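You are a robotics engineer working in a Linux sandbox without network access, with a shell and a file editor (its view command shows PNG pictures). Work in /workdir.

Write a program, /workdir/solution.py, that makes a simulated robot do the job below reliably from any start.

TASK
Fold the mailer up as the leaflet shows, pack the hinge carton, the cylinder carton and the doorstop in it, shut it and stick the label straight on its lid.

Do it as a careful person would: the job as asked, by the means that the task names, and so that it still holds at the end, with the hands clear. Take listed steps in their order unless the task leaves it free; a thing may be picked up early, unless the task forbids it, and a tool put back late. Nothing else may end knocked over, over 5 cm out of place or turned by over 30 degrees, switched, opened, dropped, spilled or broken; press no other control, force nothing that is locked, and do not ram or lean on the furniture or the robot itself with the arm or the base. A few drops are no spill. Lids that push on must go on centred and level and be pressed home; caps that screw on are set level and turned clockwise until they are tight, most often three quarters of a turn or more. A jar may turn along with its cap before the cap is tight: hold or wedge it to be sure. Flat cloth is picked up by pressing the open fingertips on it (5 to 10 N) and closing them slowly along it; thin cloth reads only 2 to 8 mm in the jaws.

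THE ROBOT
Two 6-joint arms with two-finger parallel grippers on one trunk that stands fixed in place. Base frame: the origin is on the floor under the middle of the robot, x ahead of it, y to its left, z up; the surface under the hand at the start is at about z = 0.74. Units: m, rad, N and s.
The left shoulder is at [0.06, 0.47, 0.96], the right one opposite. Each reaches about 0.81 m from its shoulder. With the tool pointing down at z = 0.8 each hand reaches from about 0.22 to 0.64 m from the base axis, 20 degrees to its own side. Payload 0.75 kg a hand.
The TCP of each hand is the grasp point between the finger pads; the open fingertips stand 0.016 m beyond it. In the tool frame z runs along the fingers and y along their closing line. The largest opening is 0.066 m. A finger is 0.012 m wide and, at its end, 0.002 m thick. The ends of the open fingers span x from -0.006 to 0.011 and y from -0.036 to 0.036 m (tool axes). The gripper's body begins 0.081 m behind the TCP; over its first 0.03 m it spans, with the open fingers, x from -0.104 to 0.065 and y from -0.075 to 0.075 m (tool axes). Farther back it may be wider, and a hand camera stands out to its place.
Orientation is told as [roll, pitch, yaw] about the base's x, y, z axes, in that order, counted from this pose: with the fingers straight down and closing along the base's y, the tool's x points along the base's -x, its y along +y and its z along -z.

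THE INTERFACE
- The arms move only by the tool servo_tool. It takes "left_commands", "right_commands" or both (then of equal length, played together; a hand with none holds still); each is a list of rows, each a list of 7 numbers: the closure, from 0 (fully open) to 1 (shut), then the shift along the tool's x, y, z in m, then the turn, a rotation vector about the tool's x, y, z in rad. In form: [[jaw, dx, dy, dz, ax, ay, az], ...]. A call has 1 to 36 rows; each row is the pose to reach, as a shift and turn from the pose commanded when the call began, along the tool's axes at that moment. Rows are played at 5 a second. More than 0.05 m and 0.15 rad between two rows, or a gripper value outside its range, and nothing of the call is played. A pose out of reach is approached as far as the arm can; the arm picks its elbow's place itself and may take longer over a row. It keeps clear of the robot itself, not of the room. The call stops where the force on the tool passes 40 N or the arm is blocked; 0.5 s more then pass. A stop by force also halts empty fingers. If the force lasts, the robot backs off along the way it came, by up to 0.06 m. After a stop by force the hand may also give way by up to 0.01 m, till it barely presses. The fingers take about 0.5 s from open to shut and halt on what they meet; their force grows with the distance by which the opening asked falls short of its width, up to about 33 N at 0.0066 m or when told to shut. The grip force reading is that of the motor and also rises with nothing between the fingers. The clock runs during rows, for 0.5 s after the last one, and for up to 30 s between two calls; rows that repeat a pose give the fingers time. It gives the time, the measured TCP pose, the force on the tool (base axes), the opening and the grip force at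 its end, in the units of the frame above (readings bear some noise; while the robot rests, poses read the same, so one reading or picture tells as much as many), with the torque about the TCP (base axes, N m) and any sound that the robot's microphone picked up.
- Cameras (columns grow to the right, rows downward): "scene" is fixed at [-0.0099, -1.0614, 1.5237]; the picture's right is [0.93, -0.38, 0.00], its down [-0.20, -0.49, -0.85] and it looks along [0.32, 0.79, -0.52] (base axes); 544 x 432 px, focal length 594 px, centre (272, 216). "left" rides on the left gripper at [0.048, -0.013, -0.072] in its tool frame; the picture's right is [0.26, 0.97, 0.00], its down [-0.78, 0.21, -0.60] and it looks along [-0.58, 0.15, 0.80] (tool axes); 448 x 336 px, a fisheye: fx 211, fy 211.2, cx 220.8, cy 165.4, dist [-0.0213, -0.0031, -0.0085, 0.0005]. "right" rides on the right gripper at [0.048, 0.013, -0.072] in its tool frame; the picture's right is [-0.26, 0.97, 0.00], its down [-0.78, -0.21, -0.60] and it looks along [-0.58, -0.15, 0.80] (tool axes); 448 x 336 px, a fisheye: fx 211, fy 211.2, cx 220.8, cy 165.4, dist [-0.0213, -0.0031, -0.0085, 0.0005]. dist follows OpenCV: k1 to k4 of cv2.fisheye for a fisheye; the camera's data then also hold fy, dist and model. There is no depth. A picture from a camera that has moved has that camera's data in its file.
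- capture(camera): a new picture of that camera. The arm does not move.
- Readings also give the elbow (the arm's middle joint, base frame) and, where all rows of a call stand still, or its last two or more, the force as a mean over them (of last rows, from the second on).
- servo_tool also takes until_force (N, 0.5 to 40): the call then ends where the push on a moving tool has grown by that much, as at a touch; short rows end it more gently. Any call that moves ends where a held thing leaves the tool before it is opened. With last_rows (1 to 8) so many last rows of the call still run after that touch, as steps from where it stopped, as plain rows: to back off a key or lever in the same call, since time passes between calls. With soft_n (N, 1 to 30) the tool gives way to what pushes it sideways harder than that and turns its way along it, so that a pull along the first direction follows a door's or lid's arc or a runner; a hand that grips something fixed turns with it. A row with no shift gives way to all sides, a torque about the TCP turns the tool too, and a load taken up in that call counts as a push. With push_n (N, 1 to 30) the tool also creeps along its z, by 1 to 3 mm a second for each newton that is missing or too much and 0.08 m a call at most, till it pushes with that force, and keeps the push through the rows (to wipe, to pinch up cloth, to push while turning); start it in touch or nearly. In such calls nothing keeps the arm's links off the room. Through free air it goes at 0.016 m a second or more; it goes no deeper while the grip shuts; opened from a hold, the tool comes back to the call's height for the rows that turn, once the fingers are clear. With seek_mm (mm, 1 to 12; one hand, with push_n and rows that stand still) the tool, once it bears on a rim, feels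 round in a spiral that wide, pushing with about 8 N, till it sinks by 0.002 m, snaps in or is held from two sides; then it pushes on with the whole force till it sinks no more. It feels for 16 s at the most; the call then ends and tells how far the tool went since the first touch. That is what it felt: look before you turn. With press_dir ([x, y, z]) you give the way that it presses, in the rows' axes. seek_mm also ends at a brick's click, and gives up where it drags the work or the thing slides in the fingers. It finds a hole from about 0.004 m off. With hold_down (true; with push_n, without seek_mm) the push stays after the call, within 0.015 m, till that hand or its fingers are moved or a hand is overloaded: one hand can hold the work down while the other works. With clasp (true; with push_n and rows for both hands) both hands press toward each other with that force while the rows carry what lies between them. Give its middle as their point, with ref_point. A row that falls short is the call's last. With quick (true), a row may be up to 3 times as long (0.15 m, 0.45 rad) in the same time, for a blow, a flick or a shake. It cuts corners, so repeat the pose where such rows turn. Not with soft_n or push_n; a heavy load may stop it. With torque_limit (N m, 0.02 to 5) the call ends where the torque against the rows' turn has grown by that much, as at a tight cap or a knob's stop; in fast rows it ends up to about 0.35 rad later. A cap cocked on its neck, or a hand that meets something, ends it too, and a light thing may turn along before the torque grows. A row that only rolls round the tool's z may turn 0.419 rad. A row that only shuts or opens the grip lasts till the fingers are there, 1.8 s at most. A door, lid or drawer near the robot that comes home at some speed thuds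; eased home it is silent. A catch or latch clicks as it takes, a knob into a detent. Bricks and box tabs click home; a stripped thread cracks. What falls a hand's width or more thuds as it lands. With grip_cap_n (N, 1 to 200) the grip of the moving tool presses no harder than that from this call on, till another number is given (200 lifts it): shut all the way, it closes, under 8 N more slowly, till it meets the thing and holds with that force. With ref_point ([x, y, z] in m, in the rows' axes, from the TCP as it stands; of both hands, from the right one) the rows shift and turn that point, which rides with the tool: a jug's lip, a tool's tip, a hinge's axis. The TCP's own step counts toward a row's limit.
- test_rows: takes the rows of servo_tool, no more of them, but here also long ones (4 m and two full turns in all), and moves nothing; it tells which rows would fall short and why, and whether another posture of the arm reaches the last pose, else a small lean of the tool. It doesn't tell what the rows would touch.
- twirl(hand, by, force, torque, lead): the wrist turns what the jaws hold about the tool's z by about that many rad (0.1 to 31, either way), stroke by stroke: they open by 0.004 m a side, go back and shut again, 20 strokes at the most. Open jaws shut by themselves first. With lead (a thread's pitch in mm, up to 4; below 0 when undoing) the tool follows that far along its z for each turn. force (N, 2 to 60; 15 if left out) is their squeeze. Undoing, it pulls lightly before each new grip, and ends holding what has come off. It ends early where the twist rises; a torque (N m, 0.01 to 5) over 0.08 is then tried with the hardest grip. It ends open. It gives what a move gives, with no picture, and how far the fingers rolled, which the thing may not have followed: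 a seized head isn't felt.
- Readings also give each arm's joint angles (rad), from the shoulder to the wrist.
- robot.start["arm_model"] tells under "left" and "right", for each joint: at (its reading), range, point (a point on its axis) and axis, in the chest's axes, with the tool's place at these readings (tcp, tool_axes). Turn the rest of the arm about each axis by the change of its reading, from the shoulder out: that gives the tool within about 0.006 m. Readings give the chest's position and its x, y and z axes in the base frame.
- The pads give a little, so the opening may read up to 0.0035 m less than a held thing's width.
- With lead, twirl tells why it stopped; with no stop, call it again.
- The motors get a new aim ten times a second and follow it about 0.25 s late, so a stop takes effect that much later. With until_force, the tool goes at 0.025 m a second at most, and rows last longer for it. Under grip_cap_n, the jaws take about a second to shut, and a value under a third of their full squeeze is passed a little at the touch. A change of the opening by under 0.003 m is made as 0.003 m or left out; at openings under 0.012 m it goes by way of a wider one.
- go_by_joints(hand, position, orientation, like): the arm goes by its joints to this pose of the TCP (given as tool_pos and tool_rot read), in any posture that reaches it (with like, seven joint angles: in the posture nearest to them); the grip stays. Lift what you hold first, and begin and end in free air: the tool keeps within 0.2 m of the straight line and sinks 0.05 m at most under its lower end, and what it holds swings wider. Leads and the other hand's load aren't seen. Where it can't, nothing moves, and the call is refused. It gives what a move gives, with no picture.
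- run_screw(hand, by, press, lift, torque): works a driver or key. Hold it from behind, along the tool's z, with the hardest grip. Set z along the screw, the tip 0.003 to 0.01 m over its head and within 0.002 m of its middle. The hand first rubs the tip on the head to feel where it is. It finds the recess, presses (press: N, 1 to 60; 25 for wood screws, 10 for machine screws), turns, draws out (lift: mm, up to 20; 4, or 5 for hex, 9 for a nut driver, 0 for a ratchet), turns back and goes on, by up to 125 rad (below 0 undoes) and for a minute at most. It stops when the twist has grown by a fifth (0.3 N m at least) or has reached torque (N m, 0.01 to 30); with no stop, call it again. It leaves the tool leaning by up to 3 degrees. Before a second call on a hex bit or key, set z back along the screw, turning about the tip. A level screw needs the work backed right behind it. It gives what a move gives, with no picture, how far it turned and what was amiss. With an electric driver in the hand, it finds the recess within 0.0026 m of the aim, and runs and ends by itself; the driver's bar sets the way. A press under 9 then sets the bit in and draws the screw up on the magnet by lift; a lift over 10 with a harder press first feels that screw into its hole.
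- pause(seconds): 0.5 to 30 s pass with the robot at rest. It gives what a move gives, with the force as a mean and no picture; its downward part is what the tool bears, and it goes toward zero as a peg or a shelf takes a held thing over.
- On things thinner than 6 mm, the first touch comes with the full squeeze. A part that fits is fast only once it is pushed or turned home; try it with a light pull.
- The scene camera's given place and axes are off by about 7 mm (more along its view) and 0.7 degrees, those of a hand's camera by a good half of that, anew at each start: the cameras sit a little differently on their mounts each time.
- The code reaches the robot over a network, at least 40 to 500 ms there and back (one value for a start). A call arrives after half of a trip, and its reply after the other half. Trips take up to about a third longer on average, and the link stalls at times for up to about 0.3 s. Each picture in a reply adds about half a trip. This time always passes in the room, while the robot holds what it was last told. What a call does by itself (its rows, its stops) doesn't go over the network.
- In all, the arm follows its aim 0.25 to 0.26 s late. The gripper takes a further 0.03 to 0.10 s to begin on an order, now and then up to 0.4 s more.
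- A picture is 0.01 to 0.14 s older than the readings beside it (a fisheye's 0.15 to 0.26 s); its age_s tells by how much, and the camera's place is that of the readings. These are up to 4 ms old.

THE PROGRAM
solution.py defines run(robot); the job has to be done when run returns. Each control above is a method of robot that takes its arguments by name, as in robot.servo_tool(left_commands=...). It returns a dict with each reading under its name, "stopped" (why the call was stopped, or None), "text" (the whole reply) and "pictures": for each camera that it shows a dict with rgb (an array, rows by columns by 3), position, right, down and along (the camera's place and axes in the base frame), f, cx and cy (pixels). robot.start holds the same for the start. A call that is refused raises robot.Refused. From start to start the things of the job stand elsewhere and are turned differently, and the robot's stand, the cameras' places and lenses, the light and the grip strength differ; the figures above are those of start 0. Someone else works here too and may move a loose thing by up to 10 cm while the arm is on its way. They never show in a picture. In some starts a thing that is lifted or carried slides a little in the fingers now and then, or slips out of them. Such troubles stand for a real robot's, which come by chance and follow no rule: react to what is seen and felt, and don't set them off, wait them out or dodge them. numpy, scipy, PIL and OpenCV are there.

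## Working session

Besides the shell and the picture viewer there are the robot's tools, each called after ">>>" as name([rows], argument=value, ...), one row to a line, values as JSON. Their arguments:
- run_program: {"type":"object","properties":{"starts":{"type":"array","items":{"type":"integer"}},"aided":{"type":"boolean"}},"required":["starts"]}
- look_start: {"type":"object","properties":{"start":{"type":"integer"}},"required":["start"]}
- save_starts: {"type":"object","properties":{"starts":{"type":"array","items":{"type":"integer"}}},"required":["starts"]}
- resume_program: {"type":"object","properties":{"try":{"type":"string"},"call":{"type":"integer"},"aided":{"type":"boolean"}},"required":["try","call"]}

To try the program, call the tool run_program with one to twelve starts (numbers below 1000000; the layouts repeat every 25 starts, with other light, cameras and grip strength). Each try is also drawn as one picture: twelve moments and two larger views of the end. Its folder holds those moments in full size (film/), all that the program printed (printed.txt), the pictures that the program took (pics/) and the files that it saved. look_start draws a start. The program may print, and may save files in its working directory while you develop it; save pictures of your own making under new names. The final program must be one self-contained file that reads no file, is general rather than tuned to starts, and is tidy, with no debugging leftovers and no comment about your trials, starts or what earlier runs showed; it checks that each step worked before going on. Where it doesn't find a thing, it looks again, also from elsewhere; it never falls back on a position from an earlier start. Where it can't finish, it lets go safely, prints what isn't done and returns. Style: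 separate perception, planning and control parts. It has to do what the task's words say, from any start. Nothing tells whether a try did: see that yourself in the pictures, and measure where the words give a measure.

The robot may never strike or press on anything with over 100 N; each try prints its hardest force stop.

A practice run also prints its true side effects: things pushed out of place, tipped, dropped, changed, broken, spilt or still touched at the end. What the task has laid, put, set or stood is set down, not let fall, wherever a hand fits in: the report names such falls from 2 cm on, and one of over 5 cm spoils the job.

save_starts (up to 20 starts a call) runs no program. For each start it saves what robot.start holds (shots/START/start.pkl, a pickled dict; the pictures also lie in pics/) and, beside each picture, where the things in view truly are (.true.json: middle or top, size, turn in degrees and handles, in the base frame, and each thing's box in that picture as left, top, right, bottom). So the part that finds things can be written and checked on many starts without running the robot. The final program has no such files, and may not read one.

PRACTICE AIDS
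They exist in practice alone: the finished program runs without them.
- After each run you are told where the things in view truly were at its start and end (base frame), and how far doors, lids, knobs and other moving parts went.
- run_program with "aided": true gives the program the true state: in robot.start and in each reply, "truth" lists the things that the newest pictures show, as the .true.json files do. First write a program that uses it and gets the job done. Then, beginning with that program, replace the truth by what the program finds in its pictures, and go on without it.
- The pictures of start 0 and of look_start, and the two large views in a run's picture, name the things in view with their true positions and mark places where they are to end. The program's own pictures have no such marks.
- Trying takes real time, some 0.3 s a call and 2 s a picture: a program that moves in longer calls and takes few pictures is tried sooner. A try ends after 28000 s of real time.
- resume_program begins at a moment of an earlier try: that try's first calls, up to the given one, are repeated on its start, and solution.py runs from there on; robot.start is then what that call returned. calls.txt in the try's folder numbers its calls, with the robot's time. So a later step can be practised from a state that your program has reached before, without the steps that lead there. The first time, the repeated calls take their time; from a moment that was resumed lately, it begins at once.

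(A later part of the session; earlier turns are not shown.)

```bash
cd /workdir; ls; cat solution.py; wc -l src/*.py; ls runs 2>/dev/null | tail; ls -d 07* 2>/dev/null
```

```text
dev
pics
runs
shots
solution.py
src
start0
tmp
import sys; sys.path.insert(0,'/workdir/dev')
from job import *
def run(robot): go(robot,tries=2)
   375 src/a_geometry.py
   586 src/b_perception.py
   226 src/c_control.py
   638 src/d_planning.py
   681 src/e_job.py
  2506 total
068_start3
068_start5
068_start8
069_start13
069_start21
069_start7
070_start0
070_start13
070_start21
070_start9
```

```bash
cd /workdir; cat src/e_job.py | head -520
```

```text
# ======================================================================================
# The job
# ======================================================================================

class Worker:
    """What the robot knows of the bench, and the moves of its hands over it."""

    def __init__(self, robot):
        self.rig = Rig(robot)
        self.things = [Thing("hinge carton", (85, 52, 18), "blue"), Thing("cylinder carton", (75, 42, 20), "yellow"),
                       Thing("doorstop", (38, 38, 20), "red", taper=0.7)]
        self.label = Thing("label", (80, 62, 0), "white", level=0.075)
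        self.fixed, self.locked = [], set()

    @property
    def estimator(self):
        return self.rig.estimator

    @property
    def mailer(self):
        return self.estimator.mailer

    def loose(self, but=None):
        """The things that lie on the table."""
        return [thing for thing in self.things if thing is not but and thing.place is not None and thing.level == 0]

    def placed(self, hand, hold):
        """A hold laid out for the left hand in the mailer's frame, for either hand in the base frame."""
        return hold.sided(hand).moved(self.mailer.base)

    def obstacles(self, hand, but=None, loaded=False):
        other = self.rig.arms[OTHER[hand]]
        return Obstacles([self.mailer.cloud(), arm_cloud(self.estimator, other.hand, other.q, other.opening),
                          *self.fixed, *map(thing_cloud, self.loose(but))], loaded)

    def travel(self, hand, goal, load=None):
        """Take a hand through free air to a hold in the base frame."""
        arm, end = self.rig.arms[hand], self.estimator.joints_for(hand, goal)
        if end is None:
            raise Setback(f"the {hand} arm cannot reach {np.round(goal.p, 3)}")
        obstacles = self.obstacles(hand, load, load is not None)
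        for margin in (0.022, 0.012, 0.005):
            route = find_route(self.estimator, hand, arm.q, end, arm.opening if load else goal.opening, obstacles, margin)
            if route:
                return self.check(self.rig.follow(hand, route, goal.opening, carrying=load is not None))
        raise Setback(f"the {hand} hand finds no free way to {np.round(goal.p, 3)}")

    def goto(self, hand, hold):
        self.travel(hand, self.placed(hand, hold))

    def move(self, hand, holds, speed=0.14, newtons=0, **options):
        """Take a hand straight through holds in the base frame, bearing down with a force if one is given."""
        if newtons:
            holds, options["touching"] = [self.rig.pressing(hand, hold, newtons) for hold in holds], True
        self.check(self.rig.move({hand: holds}, speed, **options))

    def stroke(self, hand, holds, speed=0.14, newtons=0, **options):
        self.move(hand, [self.placed(hand, hold) for hold in holds], speed, newtons, **options)

    @staticmethod
    def check(stop):
        if stop:
            raise Setback(stop)

    def rise(self, hand, by=0.07):
        self.move(hand, [self.rig.aim(hand).shifted(EZ * by)])

    def let_go(self):
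        """After a setback: open whatever grips, and back both hands out of the work."""
        for hand in HANDS:
            hold = self.rig.tip(hand)
            hold = hold.opened(min(hold.opening + 0.016, MAX_OPENING))
            if self.obstacles(hand).clearance(hold) < 0.025:
                self.rig.grip(hand, closure(hold.opening), grip_cap_n=200)
                for way in ([hold.backed(0.05), hold.backed(0.06).shifted(EZ * 0.04)], [hold.shifted(EZ * 0.06)]):
                    if self.rig.joint_path(hand, way):
                        self.rig.move({hand: way}, 0.06)
                        break

    def lock(self, angles):
        """Take note that some creases can no longer move."""
        self.estimator.expect(angles, 1)
        self.locked |= set(angles)

    def observe(self, views):
        """Fit the mailer to views, searching for it if need be. Return whether it was found."""
        before = self.estimator.x, self.estimator.P
        for reach in (0, 0.02, 0.06):
            self.estimator.x, self.estimator.P = before[0].copy(), before[1].copy()
            if reach:
                self.estimator.search(views, reach, reach * 5)
            if np.mean([self.estimator.observe(view) for view in views]) > (0.65 if reach else 0.5):
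                return True
        self.estimator.x, self.estimator.P = before
        return False

    def see(self, hand, slide=0.004):
        """Align a hand with the mailer by its own camera. Tell if the mailer has moved since the hand set out."""
        before = self.mailer.base
        self.estimator.loosen(slide, slide * 5, dict.fromkeys(self.unlocked(), 2))
        self.observe([self.rig.look(hand)])
        shift, spin = before.gap(self.mailer.base)
        if shift > 0.02 or spin > 8 * DEG:
            raise Setback("the mailer has moved")

    def unlocked(self):
        """The creases that have been folded, or bear weight, and may still give."""
        return [name for name in HINGES if name not in self.locked
                and abs(self.mailer.degrees("back" if name == "lid" else name)) > 3]

    def stand_by(self, hand, holds=VIEWPOINTS):
        """Go to the first of some holds that the hand can get to."""
        for hold in holds:
            goal = self.placed(hand, hold)
            if slack(self.estimator, hand, [goal]) > 0.1 and self.obstacles(hand).clearance(goal) > 0.02:
                with contextlib.suppress(Setback):
                    return self.travel(hand, goal)

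    def view_from(self, hand, holds=VIEWPOINTS):
        self.stand_by(hand, holds)
        self.rig.wait()
        return self.rig.look(hand)

    def inspect(self, doubtful, viewpoints=VIEWPOINTS):
        """Look the mailer over with both hands. `doubtful` lists the angles that some creases may have."""
        before = self.estimator.x, self.estimator.P
        for k in range(3):
            self.estimator.x, self.estimator.P = before[0].copy(), before[1].copy()
            views = [self.view_from(hand, viewpoints[k:] + VIEWPOINTS) for hand in HANDS]
            if self.estimator.refit(views, doubtful, self.unlocked(), 0.012 + 0.025 * k) > 0.6 - 0.07 * k:
                return views
        raise Setback("the mailer is not to be made out")


class Job(Worker):
    """The steps of the work. Each is checked by eye, and tried again if it has not worked."""

    TRIES = 4
    SLOTS = {"hinge carton": 38, "cylinder carton": -43, "doorstop": -6}

    def __init__(self, robot):
        super().__init__(robot)
        self.done, self.tries, self.sites, self.table = set(), collections.Counter(), None, None

    def steps(self):
        """Each step's name, and a function that has one go at it and tells whether it has worked."""
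        steps = {"find everything": self.survey}
        for wall in ("back", "front"):
            steps[f"fold the {wall} wall"] = functools.partial(self.fold_wall, wall)
        for hand in HANDS:
            for wall in ("front", "back"):
                steps[f"fold the {hand} {wall} ear"] = functools.partial(self.fold_ear, hand, wall)
        steps["roll the left side"], steps["roll the right side"] = self.roll_left_side, self.roll_right_side
        for thing in self.things:
            steps[f"pack the {thing.name}"] = functools.partial(self.pack, thing)
        for hand in HANDS:
            steps[f"fold the {hand} wing"] = functools.partial(self.fold_wing, hand)
        return {**steps, "fold the tuck flap": self.fold_tuck, "shut the lid": self.shut_lid,
                "stick the label on": self.stick_label}

    def undone(self):
        return [name for name in self.steps() if name not in self.done]

    def work(self):
        """Have a go at the first step that is not done, till all are, or one has been tried too often."""
        while self.undone() and self.tries[self.undone()[0]] < self.TRIES:
            self.attempt(self.undone()[0])

    def attempt(self, name):
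        try:
            if self.steps()[name](self.tries[name]):
                self.done.add(name)
        except Setback as setback:
            print(f"Setback, trying to {name}: {setback}.")
            self.let_go()
        self.tries[name] += 1

    @contextlib.contextmanager
    def changing(self, outcome, doubtful=None, viewpoints=VIEWPOINTS):
        """Round a piece of handling that should bring creases to the angles in `outcome`: afterwards,
        also after a setback, the hands come away and look at what has become of the mailer."""
        before = {name: self.mailer.degrees(name) for name in outcome}
        try:
            yield
        except Setback as setback:
            print(f"Setback: {setback}.")
            self.let_go()
        self.estimator.expect(outcome, 6)
        spans = {name: sorted((before[name], outcome[name])) for name in outcome}
        self.inspect({**{name: np.arange(low - 10, high + 15, 5) for name, (low, high) in spans.items()},
                      **(doubtful or {})}, viewpoints)

    # ---- finding things ----

    def survey(self, attempt):
        """Find the blank, calibrate the arms on it, then find everything else."""
        self.rig.reset_calibration()
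        rig, estimator = self.rig, self.estimator
        views = [rig.view(name, data) for name, data in rig.robot.start["pictures"].items() if not attempt]
        for hold in LOOKOUTS:
            hold = hold.shifted(EY * 0.06 * (0, 1, -1, 0)[attempt]).moved(on_table(0, 0, 0))
            self.check(rig.move({hand: [hold.sided(hand)] for hand in HANDS}, rest=2))
            views += [rig.look(hand) for hand in HANDS]
        place, _ = match_blank(views, np.arange(-60, 61, 5) * DEG, within((0.32, 0), 0.32))
        estimator.expect_place(place, 0.03, 0.1)
        frame = on_table(np.clip(place[0], 0.33, 0.37), np.clip(place[1], -0.05, 0.05), place[2] * 0.3)
        close, shares = [], []
        for k, hold in enumerate(CALIBRATION):
            self.check(rig.move({hand: [hold.sided(hand).moved(frame)] for hand in HANDS}, rest=2))
            for hand in HANDS:
                close.append(rig.look(hand))
                shares.append((estimator.observe_flat if k < 2 else estimator.observe)(close[-1]))
        if sorted(shares)[attempt] < 0.55:
            return False
        for hand in HANDS:
            estimator.fit_fingers([view for view in close if view.name == hand])
        estimator.fix_calibration()
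        views += close
        for view in views:
            estimator.place(view)
        for thing in self.things:
            thing.find(views, lambda x, y: (x > 0.15) & (x < 0.8) & (y > -0.1) & (y < 0.7))
        self.label.find(views, lambda x, y: (x > 0.2) & (x < 0.75) & (y > -0.65) & (y < -0.08))
        if any(thing.place is None for thing in self.things + [self.label]):
            return False
        self.label.place[2] = wrap(self.label.place[2], np.pi)
        self.fixed = [leaflet_cloud(find_leaflet(views)[0]), feeder_cloud(self.label.place)]
        self.table, self.sites = TableTop(views), Sites(estimator, STEPS, self.fixed)
        return True

    def relocate(self, thing, views):
        """Find a thing on the table: where it was, near there, or anywhere. Tell whether it has stayed put."""
        before, thing.level = thing.place, 0.0
        if thing.fit(views, before) > 0.6 or thing.find(views, within(before, 0.14)) > 0.55:
            return np.linalg.norm(thing.place[:2] - before[:2]) < 0.015 and abs(wrap(thing.place[2] - before[2], np.pi)) < 0.2
        for hold in LOOKOUTS + SEARCHES:
            self.travel("left", hold.moved(on_table(0, 0, 0)))
            self.rig.wait()
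            views = views + [self.rig.look("left")]
            if thing.find(views, lambda x, y: (x > 0.15) & (np.abs(y) < 0.75)) > 0.55:
                return False
        raise Setback(f"the {thing.name} is nowhere to be seen")

    # ---- moving things ----

    def pick(self, thing):
        """Take a thing off the table with the left hand. Return the grasp, and its pitch if it suits the box."""
        for _ in range(5):
            obstacles = Obstacles([*self.fixed, *map(thing_cloud, self.loose(thing)), self.mailer.cloud()])
            choice = choose_grasp(self.estimator, thing, obstacles)
            if choice is None:
                raise Setback(f"the {thing.name} is out of reach")
            grasp, before = choice[0], thing.pose
            self.travel("left", grasp.moved(before).shifted(EZ * 0.07))
            self.rig.wait()
            if not self.relocate(thing, [self.rig.look("left")]):
                continue
            there = min((grasp.moved(thing.pose @ Pose(R=turn(EZ * half))) for half in (0, np.pi)),
                        key=lambda hold: hold.gap(self.rig.tip("left"))[1])
            self.move("left", [there.shifted(EZ * 0.028)])
            self.rig.settle("left", there.shifted(EZ * 0.028))
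            self.move("left", [there], 0.06, rest=1)
            if abs(self.rig.grip("left", SHUT, grip_cap_n=10) - thing.size[1] + 0.002) < 0.005:
                self.move("left", [there.opened(0).shifted(EZ * 0.035)], 0.08, carrying=True)
                return choice
            self.move("left", [there, there.shifted(EZ * 0.07)], grip_cap_n=200)
        raise Setback(f"the {thing.name} is not to be gripped")

    def put(self, thing, hold, above):
        """Carry the thing in hand to a hold, coming down from a height, and set it down there."""
        hold = hold.opened(0)
        try:
            self.travel("left", hold.shifted(EZ * above), thing)
            self.move("left", [hold.shifted(EZ * 0.022)], 0.1, carrying=True)
        except Setback:
            thing.place = np.r_[self.rig.tip("left").p[:2], thing.place[2]]
            raise
        self.rig.settle("left", hold.shifted(EZ * 0.022))
        self.move("left", [hold], 0.04, touching=True, rest=1)
        hold = hold.opened(min(thing.size[1] + 0.007, MAX_OPENING))
        self.move("left", [hold.shifted(EZ * 0.002)], 0.5, rest=2, grip_cap_n=200)
        self.move("left", [hold.shifted(EZ * 0.03), hold.shifted(EZ * max(above, 0.06))], 0.1)

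    def park(self, thing, grasp, course):
        """Set the thing in hand down where it is out of the way, and easy to pick up for packing."""
        others = cKDTree(np.vstack([*self.fixed, *map(thing_cloud, self.loose(thing))]))

        def room(points):
            return np.minimum(room_for(course, self.mailer.place, points), others.query(points)[0])

        place = parking_place(self.estimator, thing, grasp, room, self.table)
        self.put(thing, grasp.moved(on_table(*place)), 0.035)
        thing.place = place

    def clear_way(self, course):
        for _ in range(2 * len(self.things)):
            rooms = {thing: room_for(course, self.mailer.place, thing_cloud(thing)).min() for thing in self.loose()}
            if not rooms or min(rooms.values()) > 0.013:
                return
            thing = min(rooms, key=rooms.get)
            self.park(thing, self.pick(thing)[0], course)

    def prepare(self, step):
        """Make room for a step, and bring the mailer to where it can be done. Return the way to do it."""
        for moves in range(8):
            course = self.sites.course(step, self.mailer.place, 0.7 * moves)
            site, work = course[0]
            self.clear_way(course)
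            if (site == self.mailer.place).all():
                return work
            (self.tow if self.mailer.degrees("left inner") > 60 else self.drag)(site)
        raise Setback("the mailer does not come to a place where the hands reach it")

    def drag(self, site):
        """Both hands bear on the card and slide it over the table."""
        site = site + np.r_[unit((site - self.mailer.place)[:2]) * 4 * MM, 0]       # the arms give by that much
        for share in (1, 0.6, 0.3):
            places = between(self.mailer.place, self.mailer.place + (site - self.mailer.place) * share)
            pads = {hand: choose_pad(self.estimator, hand, self.mailer, places, self.fixed) for hand in HANDS}
            if None not in pads.values():
                break
        else:
            raise Setback("the hands find no place to bear on the card")
        for hand in HANDS:
            self.goto(hand, pads[hand].shifted(EZ * 0.05))
        self.estimator.loosen(0.004, 0.02)
        self.observe([self.rig.look(hand) for hand in HANDS])
        places = between(self.mailer.place, places[-1])
        paths = {hand: [pads[hand].sided(hand).moved(on_table(*place)) for place in places] for hand in HANDS}
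        self.check(self.rig.move({hand: [path[0].shifted(EZ * 0.01)] for hand, path in paths.items()}))
        paths = {hand: [self.rig.pressing(hand, hold, 10) for hold in path] for hand, path in paths.items()}
        self.check(self.rig.move({hand: path[:1] for hand, path in paths.items()}, 0.03, touching=True))
        self.check(self.rig.move({hand: path[1:] for hand, path in paths.items()}, 0.05, touching=True, spin=0.25))
        self.check(self.rig.move({hand: [self.rig.tip(hand).shifted(EZ * 0.07)] for hand in HANDS}, 0.1, rest=2))
        self.estimator.expect_place(places[-1], 0.01, 0.05)
        views = [self.rig.look(hand) for hand in HANDS]
        self.estimator.search(views, 0.015, 0.08)
        if not self.observe(views):
            self.inspect({})

    def pinch_wall(self, pinch):
        """The left hand takes the finished double wall."""
        self.goto("left", pinch.opened(0.04).backed(0.075))
        self.see("left")
        self.stroke("left", [pinch.opened(0.04).backed(0.04), pinch.opened(0.03)], 0.1)
        if not 0.004 < self.rig.grip("left", SHUT, grip_cap_n=200) < 0.016:
            raise Setback("the double wall is not between the fingers")

    def release_wall(self):
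        hold = self.rig.tip("left").opened(0.03)
        self.rig.grip("left", closure(hold.opening))
        self.move("left", [hold.backed(0.075)])

    def tow(self, site):
        """The left hand takes the double wall and slides the mailer over the table."""
        places = between(self.mailer.place, site)
        pinch = max(WALL_PINCHES, key=lambda hold: slack(self.estimator, "left", [hold], table_frames(places)).min())
        self.stand_by("right", VIEWPOINTS[2:] + VIEWPOINTS)
        self.pinch_wall(pinch)
        self.travel("right", LOOKOUTS[0].sided("right").moved(on_table(0, 0, 0)))
        self.move("left", [pinch.moved(on_table(*place)) for place in places[1:]], 0.06, spin=0.3, rest=1)
        self.estimator.expect_place(site, 0.005, 0.05)
        self.release_wall()
        self.inspect({})

    # ---- folding the tray ----

    def hold_down(self, hand, hold, newtons):
        self.goto(hand, hold.shifted(EZ * 0.07))
        self.see(hand)
        self.stroke(hand, [hold.shifted(EZ * 0.01)])
        self.stroke(hand, [hold], 0.03, 10)
        self.rig.felt(hand, TABLE_Z + CARD)
        self.stroke(hand, [hold], 0.03, newtons)

    def prise(self, work, ear):
        """Bend an ear up, till it stays far enough off the table for a finger to get under it."""
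        hand = work.hand
        for _ in range(3):
            if self.mailer.degrees(ear) > 5:
                return
            self.stroke(hand, work.approach)
            self.stroke(hand, work.touch, 0.02, touching=True)
            self.stroke(hand, [work.rock[0].opened(MAX_OPENING)], 0.05, 11)
            self.rig.grip(hand, closure(work.rock[0].opening), grip_cap_n=3)
            self.stroke(hand, work.rock[1:], newtons=11, spin=0.5)
            self.stroke(hand, work.clear, grip_cap_n=200, rest=2)
            self.estimator.expect({ear: 6}, 6)
            self.see(hand, 0.003)
        if self.mailer.degrees(ear) < 3:
            raise Setback(f"the {ear} does not come off the table")

    def fold_wall(self, wall, attempt):
        work = self.prepare(wall)
        hand, ear = work.hand, f"{work.hand} {wall} ear"
        self.stand_by(hand)
        self.hold_down(OTHER[hand], work.holder, 13)
        self.goto(hand, work.approach[0])
        self.see(hand)
        with self.changing({wall: 62, ear: -5}, {ear: range(-30, 41, 5), **({"lid": range(-20, 11, 5)} if wall == "back" else {})}):
            self.prise(work, ear)
            scoop = work.scoop_under(self.mailer.degrees(ear))
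            self.goto(hand, scoop[0])
            self.stroke(hand, scoop[1:2])
            self.rig.settle(hand, self.placed(hand, scoop[1]))
            self.stroke(hand, scoop[2:], 0.03, touching=True)
            self.stroke(hand, work.lift, 0.04, rest=2)
            self.stroke(hand, work.fold, 0.05, spin=0.4, touching=True)
            self.stroke(hand, work.ease, 0.05, spin=0.4)
            self.stroke(hand, work.leave, 0.08)
            self.estimator.expect({wall: 62}, 6)
            self.rise(OTHER[hand])
        return self.mailer.degrees(wall) > 45

    def fold_ear(self, hand, wall, attempt):
        ear = f"{hand} {wall} ear"
        work = self.prepare(ear)
        self.stand_by(hand)
        self.hold_down(OTHER[hand], work.holder, 12)
        self.see(hand, 0.003)
        angle = self.mailer.degrees(wall) - (4 if wall == "front" else 8)
        there, back = work.stroke(angle, 168 + 3 * attempt)
        self.goto(hand, there[0])
        with self.changing({ear: 83}):
            self.stroke(hand, there[1:], 0.07)
            self.stroke(hand, back, 0.12)
            self.estimator.expect({ear: 83}, 6)
            self.rise(OTHER[hand])
        return self.mailer.degrees(ear) > 80 - 2 * attempt

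    def pinch_front(self, hand):
        """Take the front wall from above and stand it up."""
        way = front_take(-61.5 - 63 * np.cos(self.mailer.angle["front"]))
        self.goto(hand, way[0])
        self.see(hand)
        self.stroke(hand, way[1:2])
        self.stroke(hand, way[2:], 0.06)
        if not 0.0006 < self.rig.grip(hand, SHUT, grip_cap_n=20) < 0.006:
            raise Setback("the front wall is not between the fingers")
        self.estimator.expect({"front": 88}, 2)

    def roll(self, hand):
        """Stand a side up, roll it over the ears and work its tabs into their slots. Tell whether they clicked."""
        side = SIDE_FOLD
        self.rig.heard = ""
        self.stroke(hand, side.stand, 0.07)
        self.stroke(hand, side.roll, 0.045, touching=True, grip_cap_n=200)
        self.stroke(hand, side.squeeze, 0.03, touching=True, rest=3)
        for hold in side.rock:
            if "click" not in self.rig.heard:
                self.stroke(hand, [hold], spin=0.15, touching=True, rest=2)
        self.stroke(hand, side.squeeze[1:] + side.leave)
        return "click" in self.rig.heard

    def roll_left_side(self, attempt):
        self.prepare("left side")
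        self.inspect({ear: range(45, 106, 5) for ear in EARS})
        sunk = {f"fold the {ear}" for ear in EARS if self.mailer.degrees(ear) < 78 - 2 * attempt}
        if sunk:
            self.done -= sunk
            return False
        side, front = SIDE_FOLD, self.mailer.degrees("front")
        self.stand_by("left")
        self.pinch_front("right")
        self.goto("left", side.first_scoop[0])
        self.see("left")
        self.stroke("right", [front_hold(z=84)])
        self.stroke("left", side.first_scoop[1:], 0.06)
        self.stroke("right", [front_hold()], 0.05, 3)
        self.stroke("left", side.crease, 0.08)
        self.stroke("left", side.back_off, 0.1)
        self.stroke("right", front_leave(-80), 0.1, grip_cap_n=200)
        self.estimator.expect({"front": front + 5, "left outer": 37}, 8)
        self.inspect({})
        clamp = side.clamping(self.mailer.degrees("back") - 4)
        self.goto("right", clamp[0])
        self.pinch_front("left")
        self.stroke("left", [front_hold()], 0.03, 2)
        self.stroke("right", clamp[1:2])
        self.stroke("right", clamp[2:], 0.03, 7, rest=1)
        self.stroke("left", front_leave(-64), 0.1, grip_cap_n=200)
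        self.estimator.expect({"front": 86, "back": 90, "left outer": 30}, 6)
        self.stand_by("left", VIEWPOINTS[1:])
        self.rig.wait()
        self.see("left")
        self.goto("left", side.low_scoop[0])
        self.stroke("left", side.low_scoop[1:], 0.06)
        clicked = self.roll("left")
        if clicked:
            self.lock({"front": 90, "back": 90, **rolled_side("left")})
        self.stroke("right", [clamp[-1].shifted(EZ * 0.03), clamp[-1].shifted(EZ * 0.07 + EY * 0.05)])
        self.inspect({})
        return clicked

    def roll_right_side(self, attempt):
        work, side = self.prepare("right side"), SIDE_FOLD
        self.stand_by("right")
        self.pinch_wall(work.pinch)
        self.see("right")
        self.goto("right", side.high_scoop[0])
        self.stroke("left", work.tilt, spin=0.3, touching=True)
        self.stroke("right", side.high_scoop[1:], 0.08)
        self.stroke("left", work.tilt[-2::-1], spin=0.25, touching=True)
        self.stroke("left", [work.pinch], 0.03, 3)
        clicked = self.roll("right")
        if clicked:
            self.lock(rolled_side("right"))
        self.release_wall()
        self.inspect({})
        return clicked

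    # ---- packing ----

    def pack(self, thing, attempt):
        course = self.sites.course("box", self.mailer.place)
        self.prepare("box")
        self.travel("right", LOOKOUTS[0].sided("right").moved(on_table(0, 0, 0)))
        if thing.round:
```

```bash
cd /workdir; sed -n 515,700p src/e_job.py; cat dev/job.py
```

```text
    def pack(self, thing, attempt):
        course = self.sites.course("box", self.mailer.place)
        self.prepare("box")
        self.travel("right", LOOKOUTS[0].sided("right").moved(on_table(0, 0, 0)))
        if thing.round:
            self.goto("left", in_box(-6, 90))
            self.see("left")
            self.stroke("left", [in_box(-6, 30)])
            self.stroke("left", [in_box(-6, 8)], 0.06)
            self.stroke("left", [in_box(-6, 8, 52)], 0.04, rest=2)
            self.stroke("left", [in_box(-6, 10, 42), in_box(-6, 100, 42)])
        grasp, pitch = self.pick(thing)
        if pitch is None:
            self.park(thing, grasp, course)
            grasp, pitch = self.pick(thing)
        self.estimator.loosen(0.004, 0.02)
        slot = in_box(self.SLOTS[thing.name], 4 + CARD / MM, 0, pitch or 8)
        self.move("left", [self.rig.aim("left").shifted(EZ * 0.05)], carrying=True)
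        self.put(thing, self.placed("left", slot), 0.095)
        thing.level, thing.place = CARD, np.r_[self.placed("left", slot).p[:2], self.mailer.place[2]]
        view = self.view_from("left", [in_box(0, 130, 66).shifted(-EX * 0.01)])
        return thing.fit([view], thing.place) > 0.4

    # ---- shutting the lid ----

    def pinch_lid(self, hand):
        way = top_pinch(0)
        self.goto(hand, way[0])
        self.see(hand)
        self.stroke(hand, way[1:])
        self.rig.settle(hand, self.placed(hand, way[-1]))
        if not 0.0006 < self.rig.grip(hand, SHUT, grip_cap_n=200) < 0.006:
            raise Setback("the lid is not between the fingers")
        self.estimator.expect({"lid": 0, "tuck": 0}, 2)

    def release_lid(self, hand):
        self.stroke(hand, [hold.opened(0.04) for hold in top_pinch(0)[::-1]], 0.2)

    def fold_wing(self, hand, attempt):
        wing = f"{hand} wing"
        self.prepare("box")
        self.stand_by(hand)
        self.pinch_lid(OTHER[hand])
        self.see(hand)
        there, back = wing_sweep(174 + 3 * attempt)
        self.goto(hand, there[0])
        with self.changing({wing: 85}):
            self.stroke(hand, there[1:], 0.07)
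            self.stroke(hand, back, 0.12)
            self.estimator.expect({wing: 85}, 6)
            self.release_lid(OTHER[hand])
        return self.mailer.degrees(wing) > 80 - 2 * attempt

    def fold_tuck(self, attempt):
        self.pinch_lid("left")
        self.goto("right", TUCK_TAKE[0])
        self.see("right")
        with self.changing({"lid": 27, "tuck": 42}, viewpoints=[TUCK_VIEW]):
            self.stroke("right", TUCK_TAKE[1:], 0.06)
            self.rig.settle("right", self.placed("right", TUCK_TAKE[-1]))
            if not 0.0006 < self.rig.grip("right", SHUT) < 0.006:
                raise Setback("the tuck flap is not between the fingers")
            self.release_lid("left")
            self.goto("left", at((-10, 200, 190), leaning(-70, 35, -90), 0))
            self.stroke("right", TUCK_FOLD, 0.06, spin=0.45, touching=True, rest=1)
            self.stroke("right", TUCK_LEAVE[:1], rest=1)
            self.stroke("right", TUCK_LEAVE[1:], 0.08)
        return self.mailer.degrees("tuck") > 28

    def shut_lid(self, attempt):
        self.goto("left", BACKSTOP[0])
        self.stroke("left", BACKSTOP[1:], 0.04, touching=True, rest=1)
        self.see("right", 0.003)
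        fold, shut = lid_cradle(self.mailer.degrees("lid"), 45)
        self.goto("right", fold[0])
        with self.changing({"lid": 91, "tuck": 89}):
            self.stroke("right", fold[1:] + shut[:2], 0.04, touching=True)
            self.stroke("right", shut[2:], 0.03, 6, rest=2)
            self.stroke("right", [shut[2].backed(0.06)], 0.06)
            self.estimator.expect(SHUT_LID, 2)
            self.stroke("left", [BACKSTOP[0], BACKSTOP[0].backed(0.06)], 0.06)
        if self.mailer.degrees("lid") > 84:
            self.lock(SHUT_LID)
        return "lid" in self.locked

    # ---- the label ----

    def take_label(self, grip):
        """Pinch the label's free end and peel it off the feeder."""
        label = self.label
        under, pinch, peel = grip.take(label.level / MM)
        self.travel("right", under[0].shifted(EZ * 0.06 - EX * 0.02).moved(on_table(*label.place)))
        self.rig.wait()
        if label.fit([self.rig.look("right")], label.place) < 0.5:
            self.travel("right", LOOKOUTS[0].sided("right").moved(on_table(0, 0, 0)))
            self.rig.wait()
            if label.find([self.rig.look("right")], within(label.place, 0.14)) < 0.5:
                raise Setback("the label is not on the feeder")
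            label.place[2] = wrap(label.place[2], np.pi)
            self.travel("right", under[0].shifted(EZ * 0.06 - EX * 0.02).moved(on_table(*label.place)))
        feeder = on_table(*label.place)
        self.move("right", [under[0].shifted(-EX * 0.012).moved(feeder)], 0.08)
        self.move("right", [hold.moved(feeder) for hold in under], 0.04, rest=1)
        self.move("right", [hold.moved(feeder) for hold in pinch], 0.03, rest=3)
        self.move("right", [hold.moved(feeder) for hold in peel], 0.04)

    def label_slip(self, grip):
        """How the label sits in the pinch, as the change of the hand's pose that makes up for it."""
        for k in range(3):
            view = self.view_from("left", LABEL_VIEWS[k:])
            place, share = self.label.match([view], self.rig.tip("right") @ grip.in_hand(), np.zeros(3))
            if share > 0.5:
                return grip.in_hand() @ in_plane(*place).inverse() @ grip.in_hand().inverse()
        raise Setback("the label is not in the hand")

    def lay_label(self, grip):
        """Lay the label on the lid, far end first; the left hand keeps the mailer in place as the right one leaves."""
        over, down = grip.lay(LID_LEVEL)
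        self.travel("right", over.shifted(EZ * 0.03).moved(self.mailer.base @ LABEL_SPOT), self.label)
        self.see("right")
        spot, slip = self.mailer.base @ LABEL_SPOT, self.label_slip(grip)

        def fitted(holds):
            return [Hold(spot @ hold @ slip, hold.opening) for hold in holds]

        self.move("right", fitted([over]), 0.06)
        self.rig.settle("right", fitted([over])[0])
        self.move("right", fitted(down), 0.03, touching=True, rest=1)
        self.travel("left", LID_HOLD.shifted(EZ * 0.035).moved(spot))
        self.move("left", [LID_HOLD.shifted(EZ * 0.01).moved(spot)])
        self.move("left", [LID_HOLD.moved(spot)], 0.03, 10)
        self.move("right", fitted(grip.leave(LID_LEVEL)), 0.03)
        self.rise("left", 0.05)

    def find_label_on_lid(self):
        """The label's place in the mailer's frame, or None if it is not on the lid."""
        views = self.inspect({})
        place, share = self.label.match(views, self.mailer.base.shifted(EZ * LID_LEVEL * MM), np.r_[LABEL_SPOT.p[:2], 0])
        return place if share > 0.5 else None

    def stick_label(self, attempt):
        if not attempt or self.find_label_on_lid() is None:
            grip = choose_label_grip(self.estimator, self.label, self.mailer.base)
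            self.stand_by("left", VIEWPOINTS[2:])
            self.take_label(grip)
            self.lay_label(grip)
        place = self.find_label_on_lid()
        if place is None:
            return False
        self.stand_by("left", VIEWPOINTS[1:])
        spot = self.mailer.base @ in_plane(*place)
        self.travel("right", DABS[0].shifted(EZ * 0.03).moved(spot))
        for dab in DABS:
            dab = dab.moved(spot)
            self.move("right", [dab.shifted(EZ * 0.012)], 0.1)
            self.move("right", [dab], 0.04, 5)
            self.move("right", [dab.shifted(EZ * 0.012)], 0.06)
        place = self.find_label_on_lid()
        return place is not None and abs(place[2]) < 8 * DEG


def run(robot):
    job = Job(robot)
    job.work()
    undone = job.undone()
    print(f"Not done: {', '.join(undone)}." if undone else "The mailer is folded, packed, shut and labelled.")
"""dev: run the job with logging against the truth, checkpoints and recorded views"""
import sys,traceback; sys.path.insert(0,'/workdir/dev')
import harness; from harness import *
LOG=[None]
def log(*a,**k):
    if LOG[0] is None: LOG[0]=open('log.txt','w')
    print(*a,**k,file=LOG[0],flush=True)
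sol.print=harness.print=log
Sites.__getstate__=lambda s:{k:v for k,v in s.__dict__.items() if k!='steps'}
Sites.__setstate__=lambda s,d:s.__dict__.update(d,steps=STEPS)
AB=lambda n:n.replace('left ','L').replace('right ','R').replace(' ear','E').replace('front','f').replace('back','b').replace('outer','o').replace('inner','i').replace('wing','w')
def tangles(f):
    A={k:v['now'] for k,v in f.items() if 'now' in v}
    m=f.get('mailer')
    if m and m['tilt']<2:
        R=turn(-EZ*(m['yaw']+90)*DEG)
        def ang(part):
            for h in HANDS:
                e=f.get(f'{h} {part}')
                if e and 'axis' in e:
                    a=R@np.array(e['axis'])*SIDE[h]; return a
        a=ang('front ear')
        if a is not None: A.setdefault('front',np.arctan2(-a[2],a[0])/DEG)
        a=ang('back ear')
        if a is not None: A.setdefault('back',np.arctan2(a[2],a[0])/DEG)
        a=ang('wing')
        if a is not None:
            t=np.arctan2(a[2],a[0])/DEG; t+=360*(t<-90)
            if 'back' in A: A.setdefault('lid',t-A['back'])
    return A
def caller(skip=('move','stroke','goto','travel','observe','view_from','rise','check','see','inspect','changing','stand_by')):
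    return '<'.join([f'{f.name}:{f.lineno}' for f in traceback.extract_stack() if 'e_job' in f.filename and f.name not in skip+('achieve','work')][::-1][:2])
look0=Rig.look; VIEWS=[]
def look(s,name):
    s.robot.fresh={}; v=look0(s,name); v.truth=dict(s.robot.fresh); v.no=s.robot.n; return v
Rig.look=look
def report(job,views,ok):
    m=job.mailer; T={}
    for v in views: T.update(v.truth or {})
    out=f'  [{job.rig.robot.n}] {caller()} {"".join(v.name[0] for v in views)} {"" if ok else "LOST "}{" ".join("%.2f"%x for x in SH[-len(views):])} {np.round(m.place*[1e3,1e3,57.3])}'
    if 'mailer' in T:
        t=T['mailer']; out+=f" d{np.round(np.r_[m.place[:2]*1e3-np.array(t['centre'][:2])*1e3,wrap(m.place[2]-(t['yaw']+90)*DEG)/DEG])}"+(f" TILT{t['tilt']}" if t['tilt']>1 else '')
    A=tangles(T)
    for k in HINGES:
        e,t=m.degrees(k),A.get(k)
        if k in job.locked and (t is None or abs(t-e)<4): continue
        if abs(e)>2 or (t is not None and abs(t)>2): out+=f' {AB(k)}={e:.0f}'+('' if t is None else '' if abs(t-e)<2.5 else f'/{t:.0f}'+('!' if abs(t-e)>7 else ''))+('?' if t is None else '')
    log(out)
SH=[]; obs0=Estimator.observe
def eobs(s,*a): SH.append(obs0(s,*a)); return SH[-1]
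Estimator.observe=eobs
wobs=Worker.observe
def observe(s,views,*a,**k):
    prior=(s.estimator.x.copy(),s.estimator.P.copy()); ok=wobs(s,views,*a,**k); report(s,views,ok)
    pickle.dump((views,prior,s.estimator,caller(),ok),open(f'obs_{s.rig.robot.n:04d}.pkl','wb')); return ok
Worker.observe=observe
refit0=Estimator.refit; JOB=[None]
def refit(s,views,doubtful,loose,reach):
    prior=(s.x.copy(),s.P.copy()); r=refit0(s,views,doubtful,loose,reach)
    if JOB[0]:
        report(JOB[0],views,r>.6); pickle.dump((views,prior,s,'inspect'+caller(),True),open(f'obs_{JOB[0].rig.robot.n:04d}.pkl','wb'))
    return r
Estimator.refit=refit
fit0=Thing.fit
def fit(s,views,place,*a,**k):
    r=fit0(s,views,place,*a,**k); T={}
    for v in views: T.update(getattr(v,'truth',None) or {})
    t=T.get(s.name); d=''
    if t and s.place is not None: d=f" d{np.round(np.r_[s.place[:2]*1e3-np.array(t['centre'][:2])*1e3,wrap(s.place[2]-(t['yaw']+90*(s.name=='label'))*DEG,np.pi)/DEG*(not s.round)])} z{t['centre'][2]} t{t['tilt']}"
    log(f'  fit {s.name} {r:.2f} {None if s.place is None else np.round(s.place*[1e3,1e3,57.3])}{d}')
    if len(views)<3: pickle.dump((views,s,place),open(f'fit_{views[-1].no:04d}.pkl','wb'))
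    return r
Thing.fit=fit
match0=Thing.match
def match(s,views,plane,place):
    p,r=match0(s,views,plane,place)
    if s.name=='label' and 'fit' not in [f.name for f in traceback.extract_stack()]:
        T={}
        for v in views: T.update(v.truth or {})
        t=T.get('label'); m=T.get('mailer'); log(f"  label {r:.2f} {np.round(p*[1e3,1e3,57.3],1)} true {t and (t['centre'],t['yaw'],t['tilt'])} {m and (m['centre'],m['yaw'])}")
        pickle.dump((views,s,plane,p),open(f'label_{views[-1].no:04d}.pkl','wb'))
    return p,r
Thing.match=match
send0=Rig._send
def send(s,steps,options,resume=True):
    r=send0(s,steps,options,resume); h=list(steps[0])[0]; a=s.arms[h]
    if a.touching or r or len(steps)==3:
        B=s.estimator.mailer.base; log(f'    {s.robot.n} {caller()} {"".join(k[0] for k in steps[0])} at{np.round(B.inverse()(s.tip(h).p)*1e3)} off{np.round(B.R.T@(s.tip(h).p-s.aim(h).p)*1e3)} o{a.opening*1e3:.1f} Fz{a.force[2]:.0f}')
    return r
Rig._send=send
felt0=Rig.felt
def felt(s,h,z):
    b=s.tip(h).p[2]; felt0(s,h,z); log(f'    felt {h} {(s.tip(h).p[2]-b)*1e3:.1f}')
Rig.felt=felt
class Done(BaseException): pass
def go(robot,resume=None,until=None,tries=None,patch=None):
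    """resume: (run number, step index) ; until: last step index"""
    t0=time.time()
    if resume:
        job,n=pickle.load(open(glob.glob(f'/workdir/runs/{resume[0]}*/ck_{resume[1]}.pkl')[0],'rb')); job.rig.robot=Logged(robot,n)
    else: job=Job(Logged(robot))
    JOB[0]=job
    if tries: job.TRIES=tries
    if patch: patch(job)
    names=list(job.steps()); att=Job.attempt; S=[]
    def attempt(s,name):
        k=names.index(name); a=s.tries[name]
        if until is not None and k>until: raise Done
        r=s.rig.robot; s.rig.robot=None; pickle.dump((s,r.n),open(f'ck_{k}{"abcdef"[a-1] if a else ""}.pkl','wb')); s.rig.robot=r
        log(f'== {k} {name} {"AGAIN " if a else ""}call {r.n} t={r.time:.0f} real {time.time()-t0:.0f}')
        if a: S.append(f'{k}x{a+1}')
        att(s,name)
    Job.attempt=attempt
    try: job.work(); left=job.undone(); res=f'FAILED at {left[0]}' if left else 'complete'
    except Done: res='until'
    except Exception: log(traceback.format_exc()); res='CRASH '+traceback.format_exc()[-300:]
    r=job.rig.robot; job.rig.robot=None; pickle.dump((job,r.n),open('ck_end.pkl','wb'))
    log(f'== end {res} call {r.n} t={r.time:.0f} real {time.time()-t0:.0f}'); print(res,*S)
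```

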